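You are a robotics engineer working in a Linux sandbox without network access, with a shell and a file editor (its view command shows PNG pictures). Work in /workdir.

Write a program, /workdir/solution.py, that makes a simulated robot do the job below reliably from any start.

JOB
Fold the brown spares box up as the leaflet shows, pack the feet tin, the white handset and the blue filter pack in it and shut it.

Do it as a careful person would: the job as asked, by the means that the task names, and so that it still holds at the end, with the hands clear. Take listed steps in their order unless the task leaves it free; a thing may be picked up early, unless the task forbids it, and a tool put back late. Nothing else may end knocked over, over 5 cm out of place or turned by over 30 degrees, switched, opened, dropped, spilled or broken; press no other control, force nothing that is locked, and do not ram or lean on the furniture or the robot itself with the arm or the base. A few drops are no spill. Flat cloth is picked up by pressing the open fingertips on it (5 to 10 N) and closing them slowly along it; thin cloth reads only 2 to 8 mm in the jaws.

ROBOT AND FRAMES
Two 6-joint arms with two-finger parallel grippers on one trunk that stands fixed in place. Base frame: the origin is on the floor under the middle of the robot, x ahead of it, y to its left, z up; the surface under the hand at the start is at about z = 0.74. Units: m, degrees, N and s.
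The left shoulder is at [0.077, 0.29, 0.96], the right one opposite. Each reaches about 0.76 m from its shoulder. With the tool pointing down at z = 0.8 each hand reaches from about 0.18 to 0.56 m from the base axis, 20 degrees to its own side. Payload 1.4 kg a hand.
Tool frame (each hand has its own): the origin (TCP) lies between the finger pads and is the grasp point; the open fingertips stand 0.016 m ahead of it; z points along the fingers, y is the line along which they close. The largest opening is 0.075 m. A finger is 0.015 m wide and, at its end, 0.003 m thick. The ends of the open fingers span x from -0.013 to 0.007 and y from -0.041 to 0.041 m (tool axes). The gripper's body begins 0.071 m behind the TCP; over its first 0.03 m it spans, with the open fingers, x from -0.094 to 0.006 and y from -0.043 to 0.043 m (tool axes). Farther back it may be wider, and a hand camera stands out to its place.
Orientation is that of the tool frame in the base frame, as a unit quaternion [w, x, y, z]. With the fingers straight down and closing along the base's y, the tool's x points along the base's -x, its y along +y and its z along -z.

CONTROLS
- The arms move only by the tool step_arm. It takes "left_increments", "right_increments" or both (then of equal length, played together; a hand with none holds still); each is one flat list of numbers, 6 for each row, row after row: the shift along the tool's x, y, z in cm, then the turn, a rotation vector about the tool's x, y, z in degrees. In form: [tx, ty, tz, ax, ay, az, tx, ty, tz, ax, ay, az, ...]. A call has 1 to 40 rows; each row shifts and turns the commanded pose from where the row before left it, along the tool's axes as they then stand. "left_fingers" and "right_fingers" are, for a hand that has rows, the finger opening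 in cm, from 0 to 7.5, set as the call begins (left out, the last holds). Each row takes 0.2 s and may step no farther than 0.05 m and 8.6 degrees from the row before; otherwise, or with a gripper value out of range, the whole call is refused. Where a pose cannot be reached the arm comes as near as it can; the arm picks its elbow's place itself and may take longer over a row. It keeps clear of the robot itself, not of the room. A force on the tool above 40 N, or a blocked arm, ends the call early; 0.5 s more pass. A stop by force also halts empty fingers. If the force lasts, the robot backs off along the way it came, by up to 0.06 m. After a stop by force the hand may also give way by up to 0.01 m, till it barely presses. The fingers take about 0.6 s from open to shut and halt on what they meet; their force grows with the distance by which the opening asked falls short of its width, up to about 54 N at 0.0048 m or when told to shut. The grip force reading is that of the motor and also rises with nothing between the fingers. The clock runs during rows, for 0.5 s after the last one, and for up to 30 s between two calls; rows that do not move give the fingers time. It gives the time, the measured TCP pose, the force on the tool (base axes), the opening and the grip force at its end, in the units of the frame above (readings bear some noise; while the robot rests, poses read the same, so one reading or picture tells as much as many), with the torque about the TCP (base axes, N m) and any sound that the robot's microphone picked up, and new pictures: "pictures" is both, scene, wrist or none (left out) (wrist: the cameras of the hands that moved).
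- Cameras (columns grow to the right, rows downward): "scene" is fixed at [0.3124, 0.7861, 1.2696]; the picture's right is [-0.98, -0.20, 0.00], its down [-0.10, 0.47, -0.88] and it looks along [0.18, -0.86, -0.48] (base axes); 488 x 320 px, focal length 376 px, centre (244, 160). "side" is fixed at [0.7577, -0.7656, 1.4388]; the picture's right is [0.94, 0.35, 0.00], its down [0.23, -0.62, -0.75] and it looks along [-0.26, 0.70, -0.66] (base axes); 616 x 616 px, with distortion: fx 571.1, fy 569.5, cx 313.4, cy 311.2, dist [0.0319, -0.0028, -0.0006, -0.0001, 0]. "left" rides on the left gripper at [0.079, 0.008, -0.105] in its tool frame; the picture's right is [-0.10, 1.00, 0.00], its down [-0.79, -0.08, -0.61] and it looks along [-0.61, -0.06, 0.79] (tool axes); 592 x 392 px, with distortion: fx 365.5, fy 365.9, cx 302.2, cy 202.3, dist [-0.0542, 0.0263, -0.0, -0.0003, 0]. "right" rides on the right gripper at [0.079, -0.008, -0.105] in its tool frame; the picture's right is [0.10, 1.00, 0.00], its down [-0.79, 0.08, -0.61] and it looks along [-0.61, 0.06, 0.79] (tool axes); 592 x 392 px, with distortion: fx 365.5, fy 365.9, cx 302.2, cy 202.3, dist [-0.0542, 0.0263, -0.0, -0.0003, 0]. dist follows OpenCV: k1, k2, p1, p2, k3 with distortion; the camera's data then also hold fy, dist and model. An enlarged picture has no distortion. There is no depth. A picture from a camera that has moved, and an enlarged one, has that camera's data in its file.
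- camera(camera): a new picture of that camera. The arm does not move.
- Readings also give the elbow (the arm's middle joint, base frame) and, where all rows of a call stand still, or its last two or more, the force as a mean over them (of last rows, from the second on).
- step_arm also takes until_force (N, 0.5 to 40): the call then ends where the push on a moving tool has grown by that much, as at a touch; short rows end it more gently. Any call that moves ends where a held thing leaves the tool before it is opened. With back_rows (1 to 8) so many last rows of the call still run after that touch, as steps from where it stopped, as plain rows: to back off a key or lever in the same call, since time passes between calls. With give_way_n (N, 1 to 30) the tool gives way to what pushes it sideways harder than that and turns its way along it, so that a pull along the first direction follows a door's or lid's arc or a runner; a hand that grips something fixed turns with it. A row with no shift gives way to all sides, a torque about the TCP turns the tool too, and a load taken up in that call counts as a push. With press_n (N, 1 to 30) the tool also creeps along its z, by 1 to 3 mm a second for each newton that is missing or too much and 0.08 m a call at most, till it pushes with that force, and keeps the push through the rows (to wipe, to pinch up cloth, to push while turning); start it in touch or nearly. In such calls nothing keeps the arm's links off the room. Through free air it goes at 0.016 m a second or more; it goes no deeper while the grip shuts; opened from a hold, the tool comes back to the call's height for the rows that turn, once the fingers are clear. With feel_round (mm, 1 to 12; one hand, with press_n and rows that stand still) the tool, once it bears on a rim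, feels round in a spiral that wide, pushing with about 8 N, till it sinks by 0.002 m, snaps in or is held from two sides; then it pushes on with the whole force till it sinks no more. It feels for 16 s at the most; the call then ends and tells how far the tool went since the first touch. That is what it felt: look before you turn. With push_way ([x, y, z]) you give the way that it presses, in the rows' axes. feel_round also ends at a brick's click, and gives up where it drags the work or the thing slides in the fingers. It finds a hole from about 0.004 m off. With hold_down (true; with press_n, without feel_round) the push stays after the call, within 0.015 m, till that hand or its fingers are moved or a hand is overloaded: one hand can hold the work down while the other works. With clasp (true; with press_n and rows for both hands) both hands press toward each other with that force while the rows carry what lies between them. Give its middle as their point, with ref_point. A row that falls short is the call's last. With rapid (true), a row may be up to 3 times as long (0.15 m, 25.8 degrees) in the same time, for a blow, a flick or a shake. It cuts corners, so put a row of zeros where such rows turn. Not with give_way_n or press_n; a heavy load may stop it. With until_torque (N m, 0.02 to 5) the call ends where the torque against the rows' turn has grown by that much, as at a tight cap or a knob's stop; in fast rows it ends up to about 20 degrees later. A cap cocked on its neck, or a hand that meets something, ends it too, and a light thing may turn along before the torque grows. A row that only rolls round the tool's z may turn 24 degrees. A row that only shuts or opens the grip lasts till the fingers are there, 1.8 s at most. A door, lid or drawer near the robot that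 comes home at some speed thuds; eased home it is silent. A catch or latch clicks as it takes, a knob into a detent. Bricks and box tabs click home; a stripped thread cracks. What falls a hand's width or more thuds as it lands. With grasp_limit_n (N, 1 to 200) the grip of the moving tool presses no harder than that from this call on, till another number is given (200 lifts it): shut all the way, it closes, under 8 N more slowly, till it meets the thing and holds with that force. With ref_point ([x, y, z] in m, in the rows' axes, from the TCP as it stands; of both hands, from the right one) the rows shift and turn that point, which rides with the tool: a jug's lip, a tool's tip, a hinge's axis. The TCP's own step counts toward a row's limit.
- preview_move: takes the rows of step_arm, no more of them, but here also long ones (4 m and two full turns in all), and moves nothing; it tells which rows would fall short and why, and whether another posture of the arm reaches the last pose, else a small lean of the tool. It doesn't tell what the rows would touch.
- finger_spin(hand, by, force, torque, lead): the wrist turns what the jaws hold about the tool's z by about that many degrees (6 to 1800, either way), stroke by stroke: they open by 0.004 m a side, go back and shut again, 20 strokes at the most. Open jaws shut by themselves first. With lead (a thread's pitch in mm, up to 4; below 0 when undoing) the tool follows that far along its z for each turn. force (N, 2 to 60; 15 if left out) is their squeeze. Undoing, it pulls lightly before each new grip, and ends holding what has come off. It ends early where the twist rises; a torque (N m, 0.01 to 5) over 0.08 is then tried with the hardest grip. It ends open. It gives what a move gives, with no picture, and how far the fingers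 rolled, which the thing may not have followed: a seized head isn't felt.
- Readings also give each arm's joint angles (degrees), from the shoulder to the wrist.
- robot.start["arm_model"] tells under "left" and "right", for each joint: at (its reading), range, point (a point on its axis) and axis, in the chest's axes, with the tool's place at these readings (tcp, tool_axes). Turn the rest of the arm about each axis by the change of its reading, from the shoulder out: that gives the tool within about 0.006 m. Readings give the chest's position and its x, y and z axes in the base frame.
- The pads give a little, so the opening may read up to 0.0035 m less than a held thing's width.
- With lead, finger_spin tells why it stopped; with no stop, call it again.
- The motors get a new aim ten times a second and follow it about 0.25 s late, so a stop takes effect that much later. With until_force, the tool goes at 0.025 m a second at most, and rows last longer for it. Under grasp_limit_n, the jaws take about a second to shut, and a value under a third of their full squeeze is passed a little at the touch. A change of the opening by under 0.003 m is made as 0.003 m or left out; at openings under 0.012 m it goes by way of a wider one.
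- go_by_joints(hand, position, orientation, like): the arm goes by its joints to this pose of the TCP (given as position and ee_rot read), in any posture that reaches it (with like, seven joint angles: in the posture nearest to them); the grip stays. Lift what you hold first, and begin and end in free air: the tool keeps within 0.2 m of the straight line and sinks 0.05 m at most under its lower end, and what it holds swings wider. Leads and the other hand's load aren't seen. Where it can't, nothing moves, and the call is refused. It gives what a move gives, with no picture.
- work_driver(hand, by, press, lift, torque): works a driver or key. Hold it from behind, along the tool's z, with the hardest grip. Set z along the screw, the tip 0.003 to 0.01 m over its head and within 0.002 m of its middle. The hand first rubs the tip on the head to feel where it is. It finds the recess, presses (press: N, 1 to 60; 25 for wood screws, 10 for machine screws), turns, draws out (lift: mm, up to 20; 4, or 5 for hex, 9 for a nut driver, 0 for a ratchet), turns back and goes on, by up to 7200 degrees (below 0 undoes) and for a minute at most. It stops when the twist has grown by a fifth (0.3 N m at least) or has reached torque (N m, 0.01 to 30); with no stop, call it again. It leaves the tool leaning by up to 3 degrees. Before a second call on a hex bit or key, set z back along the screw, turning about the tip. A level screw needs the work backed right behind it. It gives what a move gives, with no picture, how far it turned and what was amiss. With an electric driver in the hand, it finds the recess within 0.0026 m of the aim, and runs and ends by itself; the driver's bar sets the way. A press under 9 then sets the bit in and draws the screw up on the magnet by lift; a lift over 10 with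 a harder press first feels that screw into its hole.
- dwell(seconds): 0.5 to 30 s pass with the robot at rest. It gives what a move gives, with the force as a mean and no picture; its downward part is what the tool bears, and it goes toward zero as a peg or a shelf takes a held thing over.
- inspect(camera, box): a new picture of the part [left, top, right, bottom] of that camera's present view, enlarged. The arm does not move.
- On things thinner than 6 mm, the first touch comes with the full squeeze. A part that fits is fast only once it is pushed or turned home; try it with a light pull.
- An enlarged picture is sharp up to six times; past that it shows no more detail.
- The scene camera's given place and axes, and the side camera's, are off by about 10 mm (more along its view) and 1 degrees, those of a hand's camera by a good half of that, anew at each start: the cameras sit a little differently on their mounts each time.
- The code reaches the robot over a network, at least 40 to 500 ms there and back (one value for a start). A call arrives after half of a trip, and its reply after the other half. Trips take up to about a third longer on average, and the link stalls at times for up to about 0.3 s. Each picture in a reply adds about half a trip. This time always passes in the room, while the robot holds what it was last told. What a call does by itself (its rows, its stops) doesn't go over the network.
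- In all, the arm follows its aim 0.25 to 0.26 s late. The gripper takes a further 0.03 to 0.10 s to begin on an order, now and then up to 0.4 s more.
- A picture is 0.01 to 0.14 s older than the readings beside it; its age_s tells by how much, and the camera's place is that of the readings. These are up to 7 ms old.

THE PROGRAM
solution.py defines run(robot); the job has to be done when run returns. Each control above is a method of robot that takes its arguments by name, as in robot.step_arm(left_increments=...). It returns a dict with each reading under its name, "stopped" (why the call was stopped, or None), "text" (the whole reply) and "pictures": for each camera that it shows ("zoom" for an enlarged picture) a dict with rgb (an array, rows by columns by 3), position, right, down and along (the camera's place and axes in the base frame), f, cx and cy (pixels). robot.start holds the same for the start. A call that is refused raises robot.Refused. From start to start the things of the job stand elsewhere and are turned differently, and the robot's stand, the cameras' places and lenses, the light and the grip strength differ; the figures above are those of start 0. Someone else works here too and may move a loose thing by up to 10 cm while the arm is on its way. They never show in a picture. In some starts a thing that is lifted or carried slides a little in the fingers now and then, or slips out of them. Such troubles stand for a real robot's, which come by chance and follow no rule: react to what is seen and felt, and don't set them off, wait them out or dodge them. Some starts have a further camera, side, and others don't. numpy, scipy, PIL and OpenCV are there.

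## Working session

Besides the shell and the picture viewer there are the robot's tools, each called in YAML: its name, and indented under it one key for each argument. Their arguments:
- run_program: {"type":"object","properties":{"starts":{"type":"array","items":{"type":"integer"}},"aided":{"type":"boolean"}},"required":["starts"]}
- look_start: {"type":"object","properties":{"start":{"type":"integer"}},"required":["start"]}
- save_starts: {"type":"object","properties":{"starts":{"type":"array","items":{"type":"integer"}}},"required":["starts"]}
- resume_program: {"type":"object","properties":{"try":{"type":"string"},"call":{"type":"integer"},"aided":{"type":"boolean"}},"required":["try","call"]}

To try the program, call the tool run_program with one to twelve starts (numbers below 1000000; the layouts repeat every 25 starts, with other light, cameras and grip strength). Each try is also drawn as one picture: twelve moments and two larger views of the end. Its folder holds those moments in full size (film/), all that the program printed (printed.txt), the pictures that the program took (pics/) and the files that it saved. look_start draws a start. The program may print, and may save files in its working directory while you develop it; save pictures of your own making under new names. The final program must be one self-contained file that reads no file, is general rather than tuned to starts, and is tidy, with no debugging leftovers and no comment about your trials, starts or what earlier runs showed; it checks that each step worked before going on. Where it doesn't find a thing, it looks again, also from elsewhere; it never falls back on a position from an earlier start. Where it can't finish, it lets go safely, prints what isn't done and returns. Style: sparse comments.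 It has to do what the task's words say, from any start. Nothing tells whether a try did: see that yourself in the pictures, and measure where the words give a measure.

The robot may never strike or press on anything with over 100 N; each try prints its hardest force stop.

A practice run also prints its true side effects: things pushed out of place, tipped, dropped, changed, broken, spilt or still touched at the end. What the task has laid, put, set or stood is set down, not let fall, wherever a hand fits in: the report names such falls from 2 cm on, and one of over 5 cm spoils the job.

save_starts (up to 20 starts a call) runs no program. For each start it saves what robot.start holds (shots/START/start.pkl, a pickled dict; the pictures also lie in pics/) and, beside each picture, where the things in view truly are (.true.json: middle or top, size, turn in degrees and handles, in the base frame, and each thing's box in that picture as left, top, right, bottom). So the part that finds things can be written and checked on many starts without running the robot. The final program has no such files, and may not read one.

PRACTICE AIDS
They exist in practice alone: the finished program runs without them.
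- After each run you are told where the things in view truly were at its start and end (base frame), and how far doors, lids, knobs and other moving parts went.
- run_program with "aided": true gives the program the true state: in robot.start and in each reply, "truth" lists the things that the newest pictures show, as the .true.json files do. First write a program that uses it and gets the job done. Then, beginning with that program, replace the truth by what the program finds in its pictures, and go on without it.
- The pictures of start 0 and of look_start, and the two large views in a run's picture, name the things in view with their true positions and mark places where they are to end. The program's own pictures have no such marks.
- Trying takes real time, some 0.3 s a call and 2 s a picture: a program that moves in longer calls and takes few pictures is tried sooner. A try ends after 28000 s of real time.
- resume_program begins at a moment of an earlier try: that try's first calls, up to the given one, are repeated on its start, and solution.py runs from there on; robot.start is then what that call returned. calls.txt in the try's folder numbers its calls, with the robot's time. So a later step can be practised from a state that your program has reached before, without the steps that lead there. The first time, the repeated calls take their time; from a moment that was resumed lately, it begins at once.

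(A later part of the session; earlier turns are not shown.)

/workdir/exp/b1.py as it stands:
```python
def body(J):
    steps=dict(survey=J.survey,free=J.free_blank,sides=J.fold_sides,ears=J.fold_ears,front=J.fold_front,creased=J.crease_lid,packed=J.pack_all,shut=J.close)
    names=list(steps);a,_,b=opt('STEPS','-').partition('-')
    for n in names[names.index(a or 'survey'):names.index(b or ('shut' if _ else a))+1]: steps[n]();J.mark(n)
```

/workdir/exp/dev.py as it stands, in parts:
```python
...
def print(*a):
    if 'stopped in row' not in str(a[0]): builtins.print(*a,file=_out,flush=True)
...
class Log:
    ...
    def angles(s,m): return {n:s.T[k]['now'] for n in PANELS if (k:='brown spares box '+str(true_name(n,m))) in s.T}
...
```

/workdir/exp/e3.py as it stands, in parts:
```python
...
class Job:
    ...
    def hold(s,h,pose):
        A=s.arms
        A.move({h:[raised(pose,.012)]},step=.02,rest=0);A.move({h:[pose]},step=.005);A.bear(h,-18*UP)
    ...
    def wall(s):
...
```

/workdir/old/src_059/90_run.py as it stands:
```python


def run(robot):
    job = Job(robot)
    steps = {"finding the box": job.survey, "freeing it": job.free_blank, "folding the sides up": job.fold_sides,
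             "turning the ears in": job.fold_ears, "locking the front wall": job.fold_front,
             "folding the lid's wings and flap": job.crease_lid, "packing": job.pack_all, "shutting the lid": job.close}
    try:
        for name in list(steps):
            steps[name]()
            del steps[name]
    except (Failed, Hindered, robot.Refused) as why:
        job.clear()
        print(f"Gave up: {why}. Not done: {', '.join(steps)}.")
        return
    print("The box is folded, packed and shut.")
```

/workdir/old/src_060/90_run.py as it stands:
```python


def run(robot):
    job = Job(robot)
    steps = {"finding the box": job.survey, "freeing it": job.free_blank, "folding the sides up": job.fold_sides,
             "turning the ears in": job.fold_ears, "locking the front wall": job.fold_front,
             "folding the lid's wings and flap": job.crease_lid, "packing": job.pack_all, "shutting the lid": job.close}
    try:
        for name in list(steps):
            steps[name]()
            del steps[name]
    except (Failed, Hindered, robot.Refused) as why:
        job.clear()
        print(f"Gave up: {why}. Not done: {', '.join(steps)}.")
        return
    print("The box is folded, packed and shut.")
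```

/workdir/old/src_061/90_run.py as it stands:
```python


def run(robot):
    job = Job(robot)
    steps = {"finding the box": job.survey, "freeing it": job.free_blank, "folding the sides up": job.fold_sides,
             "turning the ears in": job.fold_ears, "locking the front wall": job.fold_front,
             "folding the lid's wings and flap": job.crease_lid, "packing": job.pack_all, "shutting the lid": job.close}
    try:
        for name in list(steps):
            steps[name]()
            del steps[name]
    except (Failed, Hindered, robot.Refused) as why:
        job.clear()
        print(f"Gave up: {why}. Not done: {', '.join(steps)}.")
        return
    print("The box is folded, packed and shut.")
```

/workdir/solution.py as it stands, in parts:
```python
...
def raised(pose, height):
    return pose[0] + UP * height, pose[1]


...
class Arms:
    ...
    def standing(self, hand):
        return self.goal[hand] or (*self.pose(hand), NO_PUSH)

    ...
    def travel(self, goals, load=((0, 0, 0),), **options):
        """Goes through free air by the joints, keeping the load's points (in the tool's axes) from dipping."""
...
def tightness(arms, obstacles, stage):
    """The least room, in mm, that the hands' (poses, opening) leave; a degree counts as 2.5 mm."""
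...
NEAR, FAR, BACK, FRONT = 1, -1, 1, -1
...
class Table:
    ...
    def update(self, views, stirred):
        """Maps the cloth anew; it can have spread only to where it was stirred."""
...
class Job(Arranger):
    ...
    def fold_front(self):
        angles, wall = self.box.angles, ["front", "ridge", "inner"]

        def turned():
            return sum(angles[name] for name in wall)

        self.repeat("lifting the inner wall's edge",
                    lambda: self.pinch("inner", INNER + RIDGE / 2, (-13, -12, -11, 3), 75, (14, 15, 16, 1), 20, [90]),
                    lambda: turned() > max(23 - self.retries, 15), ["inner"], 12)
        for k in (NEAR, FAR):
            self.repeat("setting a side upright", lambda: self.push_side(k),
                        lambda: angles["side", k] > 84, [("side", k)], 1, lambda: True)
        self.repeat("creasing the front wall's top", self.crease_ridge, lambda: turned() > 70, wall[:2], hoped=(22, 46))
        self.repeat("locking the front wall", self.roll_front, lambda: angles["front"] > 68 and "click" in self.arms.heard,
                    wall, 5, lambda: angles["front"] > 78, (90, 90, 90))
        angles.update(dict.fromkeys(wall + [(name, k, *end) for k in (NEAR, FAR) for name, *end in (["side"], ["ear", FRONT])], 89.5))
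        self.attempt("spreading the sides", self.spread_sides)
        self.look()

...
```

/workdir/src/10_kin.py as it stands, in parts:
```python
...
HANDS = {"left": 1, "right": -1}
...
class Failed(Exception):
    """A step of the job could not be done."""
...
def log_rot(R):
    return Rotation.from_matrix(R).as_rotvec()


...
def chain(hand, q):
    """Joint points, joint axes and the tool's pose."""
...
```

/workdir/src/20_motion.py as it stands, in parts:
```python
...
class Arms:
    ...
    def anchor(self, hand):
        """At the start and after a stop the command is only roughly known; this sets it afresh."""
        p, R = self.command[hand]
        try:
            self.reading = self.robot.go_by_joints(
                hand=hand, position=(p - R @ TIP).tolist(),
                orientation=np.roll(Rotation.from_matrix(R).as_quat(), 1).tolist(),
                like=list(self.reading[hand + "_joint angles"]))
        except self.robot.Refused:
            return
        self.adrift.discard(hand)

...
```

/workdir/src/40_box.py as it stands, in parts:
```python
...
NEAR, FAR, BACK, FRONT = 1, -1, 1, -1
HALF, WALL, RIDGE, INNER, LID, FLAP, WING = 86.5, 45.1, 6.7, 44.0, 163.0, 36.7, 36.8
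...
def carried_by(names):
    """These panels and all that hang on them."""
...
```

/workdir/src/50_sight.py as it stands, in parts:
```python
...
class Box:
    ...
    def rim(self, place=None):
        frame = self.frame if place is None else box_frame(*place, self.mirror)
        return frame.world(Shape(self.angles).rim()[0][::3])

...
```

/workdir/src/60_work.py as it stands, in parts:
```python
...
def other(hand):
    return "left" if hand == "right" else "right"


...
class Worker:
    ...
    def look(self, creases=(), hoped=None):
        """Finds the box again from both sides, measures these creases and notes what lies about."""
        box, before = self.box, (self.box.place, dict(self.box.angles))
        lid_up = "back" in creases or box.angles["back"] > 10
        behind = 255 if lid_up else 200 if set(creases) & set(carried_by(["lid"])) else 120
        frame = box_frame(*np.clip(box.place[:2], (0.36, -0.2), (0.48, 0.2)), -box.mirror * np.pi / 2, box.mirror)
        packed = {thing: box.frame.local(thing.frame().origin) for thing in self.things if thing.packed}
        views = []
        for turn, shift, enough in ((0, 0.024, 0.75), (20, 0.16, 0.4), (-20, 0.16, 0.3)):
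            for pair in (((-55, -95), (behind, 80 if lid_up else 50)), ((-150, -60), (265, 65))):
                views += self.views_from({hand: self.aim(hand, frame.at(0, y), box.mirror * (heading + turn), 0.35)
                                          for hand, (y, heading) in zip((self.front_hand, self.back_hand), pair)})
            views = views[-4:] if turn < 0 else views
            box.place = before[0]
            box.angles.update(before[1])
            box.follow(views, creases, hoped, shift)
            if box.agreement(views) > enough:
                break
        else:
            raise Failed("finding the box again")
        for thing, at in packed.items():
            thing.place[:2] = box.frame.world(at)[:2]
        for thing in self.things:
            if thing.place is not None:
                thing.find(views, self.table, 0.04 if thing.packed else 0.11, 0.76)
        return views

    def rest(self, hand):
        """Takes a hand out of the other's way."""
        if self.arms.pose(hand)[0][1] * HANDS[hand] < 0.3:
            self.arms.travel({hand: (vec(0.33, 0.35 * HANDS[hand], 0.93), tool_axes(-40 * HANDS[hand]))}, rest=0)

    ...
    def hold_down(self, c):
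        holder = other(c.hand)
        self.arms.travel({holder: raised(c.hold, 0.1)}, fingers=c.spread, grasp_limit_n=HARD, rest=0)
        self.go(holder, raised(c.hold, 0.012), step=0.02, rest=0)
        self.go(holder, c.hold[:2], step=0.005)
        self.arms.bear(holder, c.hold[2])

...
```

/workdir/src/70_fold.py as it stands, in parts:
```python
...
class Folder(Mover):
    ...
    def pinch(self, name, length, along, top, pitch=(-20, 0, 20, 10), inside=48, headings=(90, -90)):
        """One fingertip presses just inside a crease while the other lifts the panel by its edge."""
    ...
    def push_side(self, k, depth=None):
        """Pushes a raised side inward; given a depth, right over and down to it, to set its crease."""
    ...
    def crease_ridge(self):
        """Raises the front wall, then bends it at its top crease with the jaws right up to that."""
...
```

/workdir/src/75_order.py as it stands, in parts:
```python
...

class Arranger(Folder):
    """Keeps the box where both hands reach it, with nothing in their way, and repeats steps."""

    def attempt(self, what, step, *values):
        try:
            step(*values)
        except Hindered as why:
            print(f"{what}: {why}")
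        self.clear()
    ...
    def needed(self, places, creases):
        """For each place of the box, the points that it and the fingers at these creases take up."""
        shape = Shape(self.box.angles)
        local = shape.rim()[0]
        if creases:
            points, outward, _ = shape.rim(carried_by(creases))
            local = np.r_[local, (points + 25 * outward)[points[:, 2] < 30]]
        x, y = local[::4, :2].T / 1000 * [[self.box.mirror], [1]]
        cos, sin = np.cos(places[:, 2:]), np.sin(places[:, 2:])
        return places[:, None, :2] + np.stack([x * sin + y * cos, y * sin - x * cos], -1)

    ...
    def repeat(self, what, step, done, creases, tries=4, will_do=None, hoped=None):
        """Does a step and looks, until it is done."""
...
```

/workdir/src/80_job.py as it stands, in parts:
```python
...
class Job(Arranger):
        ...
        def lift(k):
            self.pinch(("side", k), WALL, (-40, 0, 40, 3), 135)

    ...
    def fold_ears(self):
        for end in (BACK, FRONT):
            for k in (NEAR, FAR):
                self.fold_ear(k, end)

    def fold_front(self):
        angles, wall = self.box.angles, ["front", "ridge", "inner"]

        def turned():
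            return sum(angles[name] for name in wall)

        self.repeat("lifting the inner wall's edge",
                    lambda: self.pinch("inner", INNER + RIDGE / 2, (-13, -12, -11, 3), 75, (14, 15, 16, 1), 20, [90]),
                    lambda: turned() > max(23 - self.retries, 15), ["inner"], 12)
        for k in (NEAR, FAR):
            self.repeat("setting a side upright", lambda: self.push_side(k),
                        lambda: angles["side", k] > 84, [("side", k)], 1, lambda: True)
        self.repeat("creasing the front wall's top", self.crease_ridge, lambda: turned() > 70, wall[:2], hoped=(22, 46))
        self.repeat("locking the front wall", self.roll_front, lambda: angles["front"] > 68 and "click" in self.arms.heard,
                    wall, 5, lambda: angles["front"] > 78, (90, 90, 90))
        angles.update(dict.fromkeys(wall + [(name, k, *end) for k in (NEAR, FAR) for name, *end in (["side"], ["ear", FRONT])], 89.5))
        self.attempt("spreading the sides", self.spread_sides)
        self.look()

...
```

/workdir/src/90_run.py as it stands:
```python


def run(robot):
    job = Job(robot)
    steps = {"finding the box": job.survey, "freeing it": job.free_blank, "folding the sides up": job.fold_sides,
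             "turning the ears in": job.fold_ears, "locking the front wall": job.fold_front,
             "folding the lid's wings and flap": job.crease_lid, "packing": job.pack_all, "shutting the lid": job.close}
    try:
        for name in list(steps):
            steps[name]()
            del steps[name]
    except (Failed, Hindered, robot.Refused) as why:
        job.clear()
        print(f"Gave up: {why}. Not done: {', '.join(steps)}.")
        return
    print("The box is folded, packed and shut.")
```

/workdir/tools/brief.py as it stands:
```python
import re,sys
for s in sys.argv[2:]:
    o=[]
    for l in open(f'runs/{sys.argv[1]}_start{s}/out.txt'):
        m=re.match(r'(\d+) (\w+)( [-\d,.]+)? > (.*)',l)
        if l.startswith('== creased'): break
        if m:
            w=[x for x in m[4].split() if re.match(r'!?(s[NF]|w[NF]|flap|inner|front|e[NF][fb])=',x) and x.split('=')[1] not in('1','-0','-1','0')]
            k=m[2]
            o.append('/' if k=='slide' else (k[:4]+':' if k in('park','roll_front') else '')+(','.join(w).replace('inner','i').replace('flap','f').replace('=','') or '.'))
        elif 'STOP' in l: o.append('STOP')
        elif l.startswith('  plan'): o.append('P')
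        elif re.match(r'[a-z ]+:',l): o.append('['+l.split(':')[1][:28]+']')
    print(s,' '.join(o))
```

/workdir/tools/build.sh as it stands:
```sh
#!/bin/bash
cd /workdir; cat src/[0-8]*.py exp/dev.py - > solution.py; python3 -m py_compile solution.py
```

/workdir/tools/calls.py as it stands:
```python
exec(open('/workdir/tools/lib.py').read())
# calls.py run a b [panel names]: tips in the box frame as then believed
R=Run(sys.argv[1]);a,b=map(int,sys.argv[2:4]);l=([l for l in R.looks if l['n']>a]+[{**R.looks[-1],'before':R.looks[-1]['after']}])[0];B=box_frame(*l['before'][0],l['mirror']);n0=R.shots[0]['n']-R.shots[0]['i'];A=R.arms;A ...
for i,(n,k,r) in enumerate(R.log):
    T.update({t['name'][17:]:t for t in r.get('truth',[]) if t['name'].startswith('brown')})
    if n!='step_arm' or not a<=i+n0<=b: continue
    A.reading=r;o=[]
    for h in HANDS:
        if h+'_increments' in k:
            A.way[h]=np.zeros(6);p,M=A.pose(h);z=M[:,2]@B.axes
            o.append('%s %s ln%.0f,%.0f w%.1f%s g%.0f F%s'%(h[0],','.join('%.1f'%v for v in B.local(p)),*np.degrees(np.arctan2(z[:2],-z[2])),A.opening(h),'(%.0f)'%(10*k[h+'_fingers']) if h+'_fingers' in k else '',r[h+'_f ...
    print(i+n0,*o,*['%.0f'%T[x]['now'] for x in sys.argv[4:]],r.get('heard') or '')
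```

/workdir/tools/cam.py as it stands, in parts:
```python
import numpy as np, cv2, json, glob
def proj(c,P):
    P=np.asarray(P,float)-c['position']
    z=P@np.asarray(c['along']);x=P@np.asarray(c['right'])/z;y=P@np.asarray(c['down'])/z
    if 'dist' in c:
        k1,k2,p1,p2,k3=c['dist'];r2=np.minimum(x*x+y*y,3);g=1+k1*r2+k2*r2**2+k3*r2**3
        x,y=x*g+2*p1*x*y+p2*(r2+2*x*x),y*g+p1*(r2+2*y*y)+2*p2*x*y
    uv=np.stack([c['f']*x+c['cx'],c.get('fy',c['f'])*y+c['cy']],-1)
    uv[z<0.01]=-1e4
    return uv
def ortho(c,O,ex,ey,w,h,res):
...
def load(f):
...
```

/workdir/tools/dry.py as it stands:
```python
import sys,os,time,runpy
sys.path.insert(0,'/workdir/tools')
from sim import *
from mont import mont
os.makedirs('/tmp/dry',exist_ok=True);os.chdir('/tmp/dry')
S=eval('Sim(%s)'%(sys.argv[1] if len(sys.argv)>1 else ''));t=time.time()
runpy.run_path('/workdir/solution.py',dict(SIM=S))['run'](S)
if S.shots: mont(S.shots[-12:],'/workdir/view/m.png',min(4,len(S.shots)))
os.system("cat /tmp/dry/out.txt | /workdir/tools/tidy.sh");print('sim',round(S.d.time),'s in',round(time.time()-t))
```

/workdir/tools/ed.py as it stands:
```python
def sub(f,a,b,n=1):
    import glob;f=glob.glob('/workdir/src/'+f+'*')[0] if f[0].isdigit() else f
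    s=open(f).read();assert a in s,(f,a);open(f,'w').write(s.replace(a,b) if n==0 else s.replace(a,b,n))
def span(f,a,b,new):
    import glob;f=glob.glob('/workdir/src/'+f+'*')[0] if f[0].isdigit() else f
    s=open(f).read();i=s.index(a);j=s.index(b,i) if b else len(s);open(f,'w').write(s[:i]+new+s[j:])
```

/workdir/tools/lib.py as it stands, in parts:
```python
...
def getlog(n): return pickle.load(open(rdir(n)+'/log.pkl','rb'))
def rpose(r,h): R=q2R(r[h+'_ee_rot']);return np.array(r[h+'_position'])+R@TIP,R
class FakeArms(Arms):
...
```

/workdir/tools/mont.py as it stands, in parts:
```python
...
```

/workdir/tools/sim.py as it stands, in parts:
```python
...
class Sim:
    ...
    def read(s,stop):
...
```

```bash
cd /workdir; export OMP_NUM_THREADS=1; cat > /tmp/t5.py <<'EOF'
exec(open('/workdir/tools/lib.py').read())
D=pickle.load(open('/tmp/D.pkl','rb'))
for s in D:
    L=getlog('061.%d'%s);an=[(i,k['hand'][0]) for i,(n,k,r) in enumerate(L) if n=='go_by_joints' and i>2]
    if not an: continue
    print(s,'anchors',an,[ '%.1f/%.1f dt%.1f'%(*[1000*np.linalg.norm(np.subtract(L[i][2][h+'_position'],L[i-1][2][h+'_position'])) for h in HANDS],L[i][2]['t']-L[i-1][2]['t']) for i,_ in an])
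    for h in HANDS:
        i,q,tr,w,fb=map(np.array,zip(*D[s][h]));res=tr-np.where(w!=0,w,np.sign(tr)*.6)*fb
        E=[]
        for a,b in zip(q,res):
            (p0,R0),(p1,R1)=chain(h,a)[2:],chain(h,a+b)[2:];E.append(np.r_[1000*(p0-p1),np.degrees(log_rot(R0@R1.T))])
        E=np.array(E);o=[]
        for n,x in an:
            if x==h[0]:
                for c in (np.where(i<n)[0][-6:],np.where(i>n)[0][:6]): o.append('(%.0f,%.0f,%.0f|%.1f)'%(*E[c,:3].mean(0),np.linalg.norm(E[c,3:].mean(0))))
                o.append(' ')
        print('  ',h[0],*o)
EOF
python3 /tmp/t5.py 2>&1 | grep -v Warn; python3 tools/brief.py 061 26 29 31 32 33 34 42 43 46 49 | sed 's/,!\?e[NF][fb]-\?[0-9]*//g; s/,![a-zA-Z]*-\?[0-9]*//g'
```

```text
32 anchors [(899, 'l'), (900, 'r')] ['0.5/4.6 dt1.1', '0.4/0.6 dt1.2']
   l (-1,6,-5|0.4) (-3,-1,-2|0.6)  
   r (-3,0,1|0.8) (-2,2,-2|0.8)  
26 anchors [(465, 'l'), (466, 'r')] ['1.5/1.8 dt0.9', '0.2/2.5 dt0.8']
   l (-0,1,-1|0.7) (-1,-0,-3|0.4)  
   r (-2,-1,-2|0.5) (-1,-0,-2|0.5)  
31 anchors [(449, 'l'), (450, 'r')] ['0.5/0.0 dt0.9', '0.1/4.3 dt0.9']
   l (-4,1,-2|0.7) (-1,-1,-2|0.5)  
   r (-1,-1,-2|0.3) (-1,-1,-2|0.4)  
34 anchors [(127, 'l'), (128, 'r'), (450, 'l'), (451, 'r')] ['4.8/0.1 dt1.0', '1.4/0.6 dt0.9', '0.9/1.2 dt1.1', '0.2/4.5 dt0.9']
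   l (-1,1,-5|0.2) (-1,0,-3|0.5)   (-1,-0,-5|0.4) (-0,1,-2|0.3)  
   r (-1,-1,-3|0.5) (0,-0,-3|0.4)   (-0,1,-3|0.3) (-0,-1,-2|0.4)  
43 anchors [(274, 'r'), (280, 'r'), (708, 'l'), (709, 'r')] ['0.1/0.7 dt0.8', '0.4/0.4 dt0.9', '0.1/1.2 dt0.8', '0.0/6.2 dt0.9']
   l (-2,-1,-4|0.3) (-1,-0,-2|0.3)  
   r (-0,-1,-4|0.4) (1,-1,-2|0.4)   (0,-1,-3|0.4) (0,-1,-2|0.4)   (-1,-1,-2|0.6) (-2,-1,-4|0.6)  
49 anchors [(535, 'l'), (536, 'r')] ['0.4/6.0 dt1.0', '0.0/11.0 dt1.0']
   l (-0,1,-3|0.7) (-2,-1,-2|0.4)  
   r (-2,1,-5|0.4) (-1,-1,-2|0.4)  
26 / sF14 sF34 sF64 / sN13 sN28 sN61 sF80 sF90 sN79 sN91 sN82 sN81 sF77 eFb88 sN77 sF74 sF73 i10 i14 i17 park:. i21 sN89 sF90 front21 STOP roll:front90,i93 i90,sN90 wF18 wF35 wF83 wF89 wN14 wN35 wN76 wN86 f19 f35
29 / sF15 sF30 sF67 sN13 sN26 sN36 sN62 sF83 sN86 sN70 sF71 sF68 sN68 sF69 sF68 i8 i9 i12 i13 i16 i20 sN86 sF83 front21 roll:front90,i109 i90,sN90,sF90 wF17 wF29 wF83 wF92 wN17 wN31 wN78 wN83 wN85 f15 f37
31 / sF15 sF28 sF60 / sN16 sN33 sN60 sF87 sN86 sN72 sF77 sF72 sF70 sN70 eFf87 i7 i8 i6 i13 i17 i20 sN86 sF87 / front20 STOP roll:front82,i108 front90,i90,sN90,sF90 wF15 wF30 wF85 / wN16 wN35 wN79 wN87 f18 f35
32 / . sF12 sF30 sF63 sN12 sN30 sN60 sF88 sN87 sN74 sF74 sF71 sN73 sF72 i4 i9 i7 i14 i17 i19 sN88 sF88 / front18 roll:front78,i88 front90,i90,sN90,sF90 . . . wF4 wF17 wF38 wF88 wN9 wN14 wN30 wN70 wN82 wN88 f18 f33
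33 / sF16 sF31 sF62 / sN18 sN37 sN62 sF82 sF90 sN85 sN71 sN69 sF80 sF75 sF74 eNf88 eFf78 sF73 park:. i6 i10 i14 i17 i16 i18 sN87 sF89 front2 / front19 roll:front78,i105 front90,i90,sN90,sF90 wF16 wF33 wF85 / wN21 wN36 / wN78 wN84 wN87 f18 f38
34 / sF7 sF19 sF31 sF62 / sN18 STOP sN33 sN63 sF76 sF88 sN89 sN90 sN75 sF77 sF72 eNf89 eFf82 sF71 i10 i15 i17 i21 sN89 sF88 front22 STOP roll:front81,i112 front90,i90,sN90,sF90 wF6 wF18 wF36 wF85 wN24 / wN35 wN84 wN89 f16 f34
42 park:. / . sF13 sF26 sF62 P sN5 / sN13 sN27 sN58 sF88 sN86 sN73 sF73 sF72 sF71 sN69 sF72 P i7 P i8 P i10 P i18 park:. P i16 P i21 sN87 sF87 / front18 roll:front90 i90,sN90,sF90 / wF-2 . . / wF2 / wF13 wF22 wF46 wF91 wN2 wN9 / wN16 wN33 wN76 wN87 f14 f36
43 / sF18 sF29 sF56 / sN4 sN19 sN33 P sN57 sF77 sF88 sN85 sN69 sF73 sF72 eFb92 sN67 [ right hand out of reach, ap] sF71 [ right hand out of reach, ap] sF72 eFf89 park:. i8 i15 i17 i22 sN85 sF88 front22 roll:front90,i99 i90,sN90,sF90 wF11 wF29 wF77 wF90 / wN2 wN22 wN38 wN78 wN86 f19 f37
46 / sF4 sF14 sF29 sF61 / / sN13 sN30 sN57 sF80 sF90 sN88 eNb5 sN76 sF79 sF78 sF77 sN74 sF75 sF74 . i2 i6 i10 i14 / i15 i17 sN88 sF89 front18 roll:front91 front90,i90,sN90,sF90 wF-2 . wF13 wF25 wF80 wF91 / wN-2 wN8 wN25 / wN33 wN68 wN89 / f15 f33
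49 sF15 sF31 sF64 sN8 sN18 sN33 sN61 sF79 sF89 sN84 sN69 sF78 sF77 sF74 sN67 sF75 i8 / i12 i16 i19 i25 sN85 sF89 front23 roll:front90,i115 i90,sN90,sF90 . wF15 wF25 STOP wF80 wF87 wN4 wN16 wN34 wN83 wN88 f17 f36
```

```bash
cd /workdir; export OMP_NUM_THREADS=1; cat > /tmp/e4.py <<'EOF'
exec(open('/workdir/tools/ed.py').read())
sub('20','"""At the start and after a stop the command is only roughly known; this sets it afresh."""','"""The command drifts as rows add up and is lost at a stop; this sets it afresh."""')
sub('60','''            raise Failed("finding the box again")
''','''            raise Failed("finding the box again")
        for hand in HANDS:
            self.arms.anchor(hand)
''')
span('75','        local = shape.rim()[0]\n','        cos, sin = np.cos(places','''        local = shape.rim()[0][::4]
        if creases:
            points, outward, _ = shape.rim(carried_by(creases))
            local = np.r_[local, (points + 25 * outward)[points[:, 2] < 30][::4]]
        if "front" in creases and self.box.angles["front"] < 10:
            local = np.r_[local, FRONT_APPROACH]
        x, y = local[:, :2].T / 1000 * [[self.box.mirror], [1]]
''')
sub('75','class Arranger(Folder):','''# What a hand passes over when it comes in low for the front wall's edge, in the box's axes.
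FRONT_APPROACH = [(x, y, 0) for x in (-15, 15, 45) for y in (-228, -248)]


class Arranger(Folder):''')
span('80','''        self.repeat("lifting the inner wall's edge",''','        for k in (NEAR, FAR):\n            self.repeat("setting a side upright", lambda: self.push_side(k),','''        def lift():
            self.pinch("inner", INNER + RIDGE / 2, (-13, -12, -11, 3), 75, (14, 15, 16, 1), 20, [90])

        def crease():
            if turned() < 30 and self.retries % 2:
                lift()
            else:
                self.crease_ridge()

        self.repeat("lifting the inner wall's edge", lift, lambda: turned() > max(23 - self.retries, 16), ["inner"], 12)
''')
sub('80','self.crease_ridge, lambda: turned() > 70, wall[:2], hoped=(22, 46))','crease, lambda: turned() > 70, wall[:2], 7, hoped=(22, 46))')
EOF
grep -q FRONT_APPROACH src/75_order.py || python3 /tmp/e4.py; for s in 26 29 31 33 34 42 43 46 49; do n=$(grep -m1 shut_lid runs/061_start$s/out.txt | cut -d' ' -f1); echo "$s $(grep -c 'shut_lid >' runs/061_start$s/out.txt) $(python3 tools/calls.py 061.$s $((n+12)) $((n+15)) lid 'lid flap' | sed -n '1p;4p' | sed 's/ ln[^F]*F/ F/g' | tr '\n' '|')"; done; grep -B1 -A2 crease_ridge runs/061_start33/out.txt | head -6 | cut -c1-150;  n=$(grep -m1 'crease_ridge >' runs/061_start33/out.txt | cut -d' ' -f1); python3 tools/calls.py 061.33 $((n+6)) $((n+16)) "front wall" "wall top" "inner wall"; grep "out of reach" runs/061_start43/out.txt | cut -c1-220
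```

```text
26 1 726 l 2.2,-60.5,123.3 F0,-1,2 60 57 |729 l 2.4,-55.8,90.4 F0,-4,3 r 12.0,88.5,35.2 F2,6,0 70 98 |
29 1 752 l -0.6,-65.6,117.9 F-0,-0,0 62 55 |755 l -0.3,-58.4,89.5 F-0,-3,2 r 11.9,86.7,30.7 F1,5,2 71 91 |
31 1 709 l 1.2,-62.7,123.4 F0,-0,2 60 56 |712 l 0.9,-55.8,90.4 F0,-4,2 r 15.1,88.7,34.9 F1,5,1 71 91 |
33 1 808 l 1.5,-65.0,121.8 F-0,-0,2 60 58 |811 l 1.5,-56.4,89.4 F1,-3,2 r 14.0,87.5,34.3 F3,6,0 72 96 |
34 1 738 l -1.5,-62.3,123.5 F-0,-1,2 58 63 |741 l -1.2,-55.3,91.2 F-0,-5,3 r 9.3,86.6,37.6 F2,5,0 70 99 |
42 1 922 l 4.6,-65.5,118.3 F-0,-1,2 60 61 |925 l 4.6,-57.6,83.9 F-1,-4,2 r 10.1,87.1,35.6 F2,5,-0 74 94 |
43 1 759 l -0.1,-63.1,122.7 F1,-0,2 59 59 |762 l -0.1,-55.2,90.5 F1,-3,2 r 11.9,86.9,34.8 F2,6,1 71 94 |
46 1 922 l -3.1,-64.7,123.2 F1,-2,2 60 60 |925 l -2.4,-54.6,89.7 F0,-4,4 r 13.3,92.0,35.5 F3,6,1 74 86 |
49 1 763 l 3.4,-63.6,123.8 F0,-0,2 58 59 |766 l 2.6,-55.5,90.0 F-0,-3,2 r 12.7,90.0,36.8 F1,5,1 72 91 |
creasing the front wall's top: the jaws missed the inner wall
449 crease_ridge > at=420,128,-90.6 front=2 ridge=-2 !ridge=4 tin=404,349,66 
464 slide 398,100,-90.0 > at=395,95,-89.7   
471 crease_ridge > front=19 ridge=50  tin=404,326,66 
   heard click, click
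497 roll_front > at=395,96,-89.5 front=78 ridge=84 inner=105 !front=89 !inner=94  agree 0.83/4
455 l 15.7,-196.5,28.8 ln-0,51 w23.7 g0 F3,1,4 0 4 16 
456 l 16.9,-168.6,27.0 ln-0,51 w23.7 g0 F-1,-5,3 -0 4 16 
457 l 17.7,-174.2,20.6 ln0,49 w0.0(0) g1 F0,-4,0 -0 4 18 
458 l 18.1,-176.5,20.2 ln-0,49 w0.0 g0 F0,-0,0 -0 4 18 
459 l 15.5,-196.2,98.2 ln-1,49 w0.0 g0 F1,0,-2 -0 4 18 
460 l -4.9,-287.4,89.2 ln-9,45 w0.0 g0 F3,3,-0 -0 4 18 
461 r 2.9,33.0,1.2 ln-8,-17 w0.0 g41 F-0,0,2 0 4 18 
462 r 4.1,40.1,99.9 ln-10,-18 w0.0 g42 F1,-1,-1 0 4 18 
463 l -5.2,-134.8,192.7 ln0,0 w74.9(75) g0 F-2,-0,1 r 56.3,187.3,187.1 ln-1,-1 w75.0(75) g0 F0,-0,-2 0 4 18 
464 l 41.8,-222.1,190.8 ln0,-0 w74.9(75) g0 F-3,-1,1 r 31.3,338.5,193.4 ln-0,0 w75.0(75) g0 F-2,-1,1 0 4 18 
465 l 26.6,-31.8,94.1 ln0,0 w0.0(0) g37 F2,-1,0 r 27.8,229.1,93.2 ln-0,-0 w0.0(0) g42 F3,2,0 0 4 18 
turning an ear in: right hand out of reach, approached as far as the arm can: row 10 (row 10: the arm would meet the other arm; short by 0.006 m and 1.0 degrees)
turning an ear in: right hand out of reach, approached as far as the arm can: row 10 (row 10: the arm would meet the other arm; short by 0.01 m and 1.0 degrees)
```

```bash
cd /workdir && export OMP_NUM_THREADS=1; cat > /tmp/e5.py <<'EOF'
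exec(open('/workdir/tools/ed.py').read())
sub('60','''        holder = other(c.hand)
        self.arms.travel({holder: raised(c.hold, 0.1)}''','''        holder = other(c.hand)
        meeting = {holder: ([raised(c.hold, 0.1), c.hold[:2]], c.spread), c.hand: ([self.arms.standing(c.hand)], 75)}
        if tightness(self.arms, [], meeting) < 5:
            self.rest(c.hand)
        self.arms.travel({holder: raised(c.hold, 0.1)}''')
EOF
grep -q meeting src/60_work.py || python3 /tmp/e5.py; (echo "LIMIT=70;STEPS='-front'"; cat exp/b1.py) | tools/build.sh; timeout 300 python3 tools/dry.py "box=(.40,.10,-180),mu=(.8,.5,1)" >/dev/null; tail -22 /tmp/dry/out.txt | cut -c1-150; cat src/*.py > solution.py; python3 -c "import solution; print(solution.run)"; head -22 solution.py; awk 'length>125' solution.py | wc -l
```

```text
124 raising > at=397,101,-89.3 sN=33   
141 raising > at=395,101,-89.0 sN=58   
161 setting > at=394,101,-88.7 sF=87 eFf=-2 eFb=-1   
179 setting > at=395,101,-89.0 sN=86 eNf=-1 eNb=-1   
== sides 198 0min
198 turning > at=395,102,-89.0 sN=77 eNb=95   
214 turning > sF=79 eFb=90   
230 turning > eNf=101   
246 turning > at=395,101,-89.0 sF=75 eFf=89   
== ears 262 1min
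262 lift > at=395,105,-89.0 ridge=4 inner=2 eNf=100   
279 lift > at=394,108,-89.3 ridge=8 sF=76   
297 lift > at=394,111,-89.3 front=-1 ridge=6 inner=12 eNb=94   
317 lift > at=394,115,-89.3 front=0 ridge=8   
334 setting > at=394,116,-89.3 sN=86   
350 setting > sF=88 eFb=89   
366 crease > front=36 ridge=52 inner=13   
   heard click, click
394 roll_front > at=394,115,-89.3 front=90 ridge=91 inner=90 sN=89 eNf=90 sF=89 eFf=90   
430 spread_sides > at=394,115,-89.2 ridge=90   
== front 445 1min
end 13:00 13:01 445 cpu 62 at=394,115,-89.2 front=90 ridge=90 inner=90 sN=89 eNf=90 eNb=94 sF=89 eFf=90 eFb=89
<function run at 0x7efd3754f100>
import re
from types import SimpleNamespace

import cv2
import numpy as np
from scipy.spatial.distance import cdist
from scipy.spatial.transform import Rotation

TABLE = 0.74
HANDS = {"left": 1, "right": -1}
UP = np.array([0.0, 0.0, 1.0])


class Failed(Exception):
    """A step of the job could not be done."""


class Hindered(Exception):
    """A move could not be made or was stopped; the step may be tried again."""


class Cramped(Hindered):
1
```

```bash
cd /workdir && python3 - <<'EOF'
exec(open('/workdir/tools/ed.py').read())
if 'ValueError' not in open('src/90_run.py').read():
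    sub('90','robot.Refused) as why','robot.Refused, ValueError) as why')
    sub('90','            del steps[name]\n','            del steps[name]\n            print(f"Done: {name}.")\n')
    sub('80','''        angles.update(dict.fromkeys(wall + [(name, k, *end) for k in (NEAR, FAR) for name, *end in (["side"], ["ear", FRONT])], 89.5))''','''        locked = wall + [name for k in (NEAR, FAR) for name in (("side", k), ("ear", k, FRONT))]
        angles.update(dict.fromkeys(locked, 89.5))''')
EOF
cat src/*.py > solution.py; python3 -c "import solution"; rm -rf old/src_062; cp -r src old/src_062; cp solution.py old/solution_062.py
```

```text
(no output)
```

run_program:
  starts: [105,107,116,103,112,122,113,111,123,121,117,109]

```text
start 105: the program ran to its end; ended at 1929 s after 858 calls; force stops 0; side effects: none; picture: runs/062_start105/film.png
truly, at the start (base frame, m): brown spares box middle [0.375, -0.078, 0.741], turned -9.0 degrees; feet tin middle [0.53, 0.306, 0.752], turned -3.0 degrees; brown spares box inside top [0.376, -0.076, 0.743], turned -9.0 degrees; white handset middle [0.319, 0.347, 0.748], turned -96.0 degrees; blue filter pack middle [0.645, -0.396, 0.75], turned 90.0 degrees; brown spares box left side middle [0.268, -0.06, 0.741], turned to 0.0 degrees (shut 90.0, open 0.0); brown spares box left front ear middle [0.249, -0.17, 0.741], turned to -0.0 degrees (shut 90.0, open 0.0); brown spares box front wall middle [0.357, -0.185, 0.741], turned to -0.0 degrees (shut 90.0, open 0.0); brown spares box wall top middle [0.353, -0.211, 0.741], turned to 0.0 degrees (shut 90.0, open 0.0); brown spares box inner wall middle [0.349, -0.236, 0.741], turned to 0.0 degrees (shut 90.0, open 0.0); brown spares box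 left back ear middle [0.286, 0.047, 0.741], turned to 0.0 degrees (shut 90.0, open 0.0); brown spares box back wall middle [0.393, 0.03, 0.741], turned to -0.0 degrees (shut 90.0, open 0.0); brown spares box right side middle [0.483, -0.096, 0.741], turned to 0.0 degrees (shut 90.0, open 0.0); brown spares box right front ear middle [0.464, -0.206, 0.741], turned to -0.0 degrees (shut 90.0, open 0.0); brown spares box left lid wing middle [0.313, 0.152, 0.741], turned to 0.0 degrees (shut 90.0, open 0.0); brown spares box lid middle [0.41, 0.133, 0.741], turned to -0.0 degrees (shut 90.0, open 0.0)
truly, at the end (base frame, m): brown spares box middle [0.386, -0.11, 0.741], turned 0.0 degrees; feet tin middle [0.412, -0.136, 0.755], turned 10.0 degrees; brown spares box inside top [0.386, -0.109, 0.743], turned 0.0 degrees; white handset middle [0.382, -0.068, 0.751], turned -90.0 degrees; blue filter pack middle [0.344, -0.138, 0.753], turned -179.0 degrees; brown spares box wall top middle [0.387, -0.194, 0.787], turned to 88.8 degrees (shut 90.0, open 0.0); brown spares box left front ear middle [0.328, -0.194, 0.764], turned to 89.6 degrees (shut 90.0, open 0.0); brown spares box front wall middle [0.387, -0.197, 0.764], turned to 89.3 degrees (shut 90.0, open 0.0); brown spares box lid flap middle [0.387, -0.186, 0.769], turned to 86.8 degrees (shut 90.0, open 0.0); brown spares box inner wall middle [0.387, -0.19, 0.765], turned to 90.3 degrees (shut 90.0, open 0.0); folded orange t-shirt middle [0.383, -0.458, 0.771], turned -89.0 degrees; folded orange t-shirt middle [0.381, -0.455, 0.75], turned -91.0 degrees; brown spares box right front ear middle [0.445, -0.193, 0.764], turned to 89.6 degrees (shut 90.0, open 0.0); brown spares box lid middle [0.386, -0.103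, 0.787], turned to 92.7 degrees (shut 90.0, open 0.0); brown spares box left lid wing middle [0.304, -0.107, 0.769], turned to 88.6 degrees (shut 90.0, open 0.0); brown spares box left side middle [0.299, -0.111, 0.764], turned to 89.1 degrees (shut 90.0, open 0.0)
truly, parts that move: brown spares box left side turns from 90 (shut) to 0 (open) degrees: 0 at the start, 0 to 150.3 on the way, 89.1 at the end; brown spares box left front ear turns from 90 (shut) to 0 (open) degrees: -0 at the start, -32.7 to 172 on the way, 89.6 at the end; brown spares box front wall turns from 90 (shut) to 0 (open) degrees: -0 at the start, -0.1 to 90.6 on the way, 89.3 at the end; brown spares box wall top turns from 90 (shut) to 0 (open) degrees: 0 at the start, 0 to 98.1 on the way, 88.8 at the end; brown spares box inner wall turns from 90 (shut) to 0 (open) degrees: 0 at the start, -0.1 to 108.7 on the way, 90.3 at the end; brown spares box left back ear turns from 90 (shut) to 0 (open) degrees: 0 at the start, -33.1 to 172 on the way, 89.3 at the end; brown spares box back wall turns from 90 (shut) to 0 (open) degrees: -0 at the start, -0.1 to 90.6 on the way, 87.1 at the end; brown spares box right side turns from 90 (shut) to 0 (open) degrees: 0 at the start, 0 to 145.6 on the way, 89.1 at the end
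Done: finding the box.
Done: freeing it.
Done: folding the sides up.
Done: turning the ears in.
Done: locking the front wall.
Done: folding the lid's wings and flap.
Done: packing.
Done: shutting the lid.
The box is folded, packed and shut.

start 107: the program ran to its end; ended at 1653 s after 846 calls; force stops 0; side effects: none; picture: runs/062_start107/film.png
truly, at the start (base frame, m): brown spares box middle [0.382, 0.06, 0.741], turned 174.0 degrees; feet tin middle [0.56, 0.257, 0.752], turned 84.0 degrees; brown spares box inside top [0.382, 0.058, 0.743], turned 174.0 degrees; white handset middle [0.553, 0.37, 0.748], turned 144.0 degrees; blue filter pack middle [0.742, -0.308, 0.75], turned 169.0 degrees; brown spares box back wall middle [0.371, -0.049, 0.741], turned to -0.0 degrees (shut 90.0, open 0.0); brown spares box lid middle [0.361, -0.152, 0.741], turned to -0.0 degrees (shut 90.0, open 0.0); brown spares box right back ear middle [0.263, -0.038, 0.741], turned to 0.0 degrees (shut 90.0, open 0.0); brown spares box right lid wing middle [0.262, -0.146, 0.741], turned to 0.0 degrees (shut 90.0, open 0.0); brown spares box left lid wing middle [0.459, -0.165, 0.741], turned to 0.0 degrees (shut 90.0, open 0.0); brown spares box left back ear middle [0.479, -0.059, 0.741], turned to 0.0 degrees (shut 90.0, open 0.0); brown spares box right front ear middle [0.284, 0.182, 0.741], turned to -0.0 degrees (shut 90.0, open 0.0); brown spares box lid flap middle [0.351, -0.251, 0.741], turned to 0.0 degrees (shut 90.0, open 0.0); brown spares box inner wall middle [0.397, 0.22, 0.741], turned to 0.0 degrees (shut 90.0, open 0.0); brown spares box right side middle [0.273, 0.071, 0.741], turned to 0.0 degrees (shut 90.0, open 0.0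); brown spares box wall top middle [0.395, 0.194, 0.741], turned to 0.0 degrees (shut 90.0, open 0.0)
truly, at the end (base frame, m): brown spares box middle [0.387, 0.117, 0.741], turned 178.0 degrees; feet tin middle [0.417, 0.14, 0.755], turned 30.0 degrees; brown spares box inside top [0.387, 0.115, 0.743], turned 178.0 degrees; white handset middle [0.383, 0.074, 0.751], turned 88.0 degrees; blue filter pack middle [0.345, 0.145, 0.753], turned 178.0 degrees; brown spares box wall top middle [0.39, 0.2, 0.787], turned to 89.2 degrees (shut 90.0, open 0.0); brown spares box right front ear middle [0.332, 0.202, 0.764], turned to 89.6 degrees (shut 90.0, open 0.0); brown spares box front wall middle [0.39, 0.203, 0.764], turned to 89.3 degrees (shut 90.0, open 0.0); brown spares box lid flap middle [0.39, 0.192, 0.769], turned to 86.7 degrees (shut 90.0, open 0.0); brown spares box inner wall middle [0.39, 0.196, 0.764], turned to 89.9 degrees (shut 90.0, open 0.0); brown spares box left front ear middle [0.448, 0.198, 0.764], turned to 89.6 degrees (shut 90.0, open 0.0); folded orange t-shirt middle [0.383, -0.408, 0.771], turned -89.0 degrees; folded orange t-shirt middle [0.381, -0.405, 0.75], turned -91.0 degrees; brown spares box lid middle [0.387, 0.109, 0.787], turned to 92.7 degrees (shut 90.0, open 0.0); brown spares box right lid wing middle [0.304, 0.115, 0.769], turned to 87.5 degrees (shut 90.0, open 0.0); brown spares box right side middle [0.3, 0.12, 0.764], turned to 89.1 degrees (shut 90.0, open 0.0)
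truly, parts that move: brown spares box back wall turns from 90 (shut) to 0 (open) degrees: -0 at the start, -0.2 to 90.6 on the way, 87.1 at the end; brown spares box lid turns from 90 (shut) to 0 (open) degrees: -0 at the start, -0.4 to 92.7 on the way, 92.7 at the end; brown spares box right back ear turns from 90 (shut) to 0 (open) degrees: 0 at the start, -37.4 to 172 on the way, 89.3 at the end; brown spares box right lid wing turns from 90 (shut) to 0 (open) degrees: 0 at the start, 0 to 158.3 on the way, 87.5 at the end; brown spares box left lid wing turns from 90 (shut) to 0 (open) degrees: 0 at the start, 0 to 160.6 on the way, 87.5 at the end; brown spares box left back ear turns from 90 (shut) to 0 (open) degrees: 0 at the start, -23.8 to 172 on the way, 89.3 at the end; brown spares box right front ear turns from 90 (shut) to 0 (open) degrees: -0 at the start, -36.9 to 172 on the way, 89.6 at the end; brown spares box lid flap turns from 90 (shut) to 0 (open) degrees: 0 at the start, 0 to 113.2 on the way, 86.7 at the end
Done: finding the box.
Done: freeing it.
making room: the feet tin is not in the jaws
Done: folding the sides up.
Done: turning the ears in.
Done: locking the front wall.
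Done: folding the lid's wings and flap.
Done: packing.
Done: shutting the lid.
The box is folded, packed and shut.

start 116: the program ran to its end; ended at 1721 s after 839 calls; force stops 1, the hardest at 40 N; side effects: none; picture: runs/062_start116/film.png
truly, at the start (base frame, m): brown spares box middle [0.479, 0.176, 0.741], turned -169.0 degrees; feet tin middle [0.449, 0.452, 0.752], turned 146.0 degrees; brown spares box inside top [0.479, 0.175, 0.743], turned -169.0 degrees; white handset middle [0.7, 0.176, 0.748], turned 42.0 degrees; blue filter pack middle [0.681, -0.163, 0.75], turned -136.0 degrees; brown spares box right front ear middle [0.351, 0.265, 0.741], turned to -0.0 degrees (shut 90.0, open 0.0); brown spares box right side middle [0.372, 0.155, 0.741], turned to 0.0 degrees (shut 90.0, open 0.0); brown spares box front wall middle [0.458, 0.284, 0.741], turned to -0.0 degrees (shut 90.0, open 0.0); brown spares box wall top middle [0.453, 0.309, 0.741], turned to 0.0 degrees (shut 90.0, open 0.0); brown spares box inner wall middle [0.448, 0.334, 0.741], turned to 0.0 degrees (shut 90.0, open 0.0); brown spares box right back ear middle [0.393, 0.049, 0.741], turned to 0.0 degrees (shut 90.0, open 0.0); brown spares box right lid wing middle [0.423, -0.055, 0.741], turned to 0.0 degrees (shut 90.0, open 0.0); brown spares box left front ear middle [0.565, 0.307, 0.741], turned to -0.0 degrees (shut 90.0, open 0.0); brown spares box back wall middle [0.5, 0.069, 0.741], turned to -0.0 degrees (shut 90.0, open 0.0); brown spares box left side middle [0.586, 0.197, 0.741], turned to 0.0 degrees (shut 90.0, open 0.0); brown spares box lid middle [0.52, -0.033, 0.741], turned to -0.0 degrees (shut 90.0, open 0.0)
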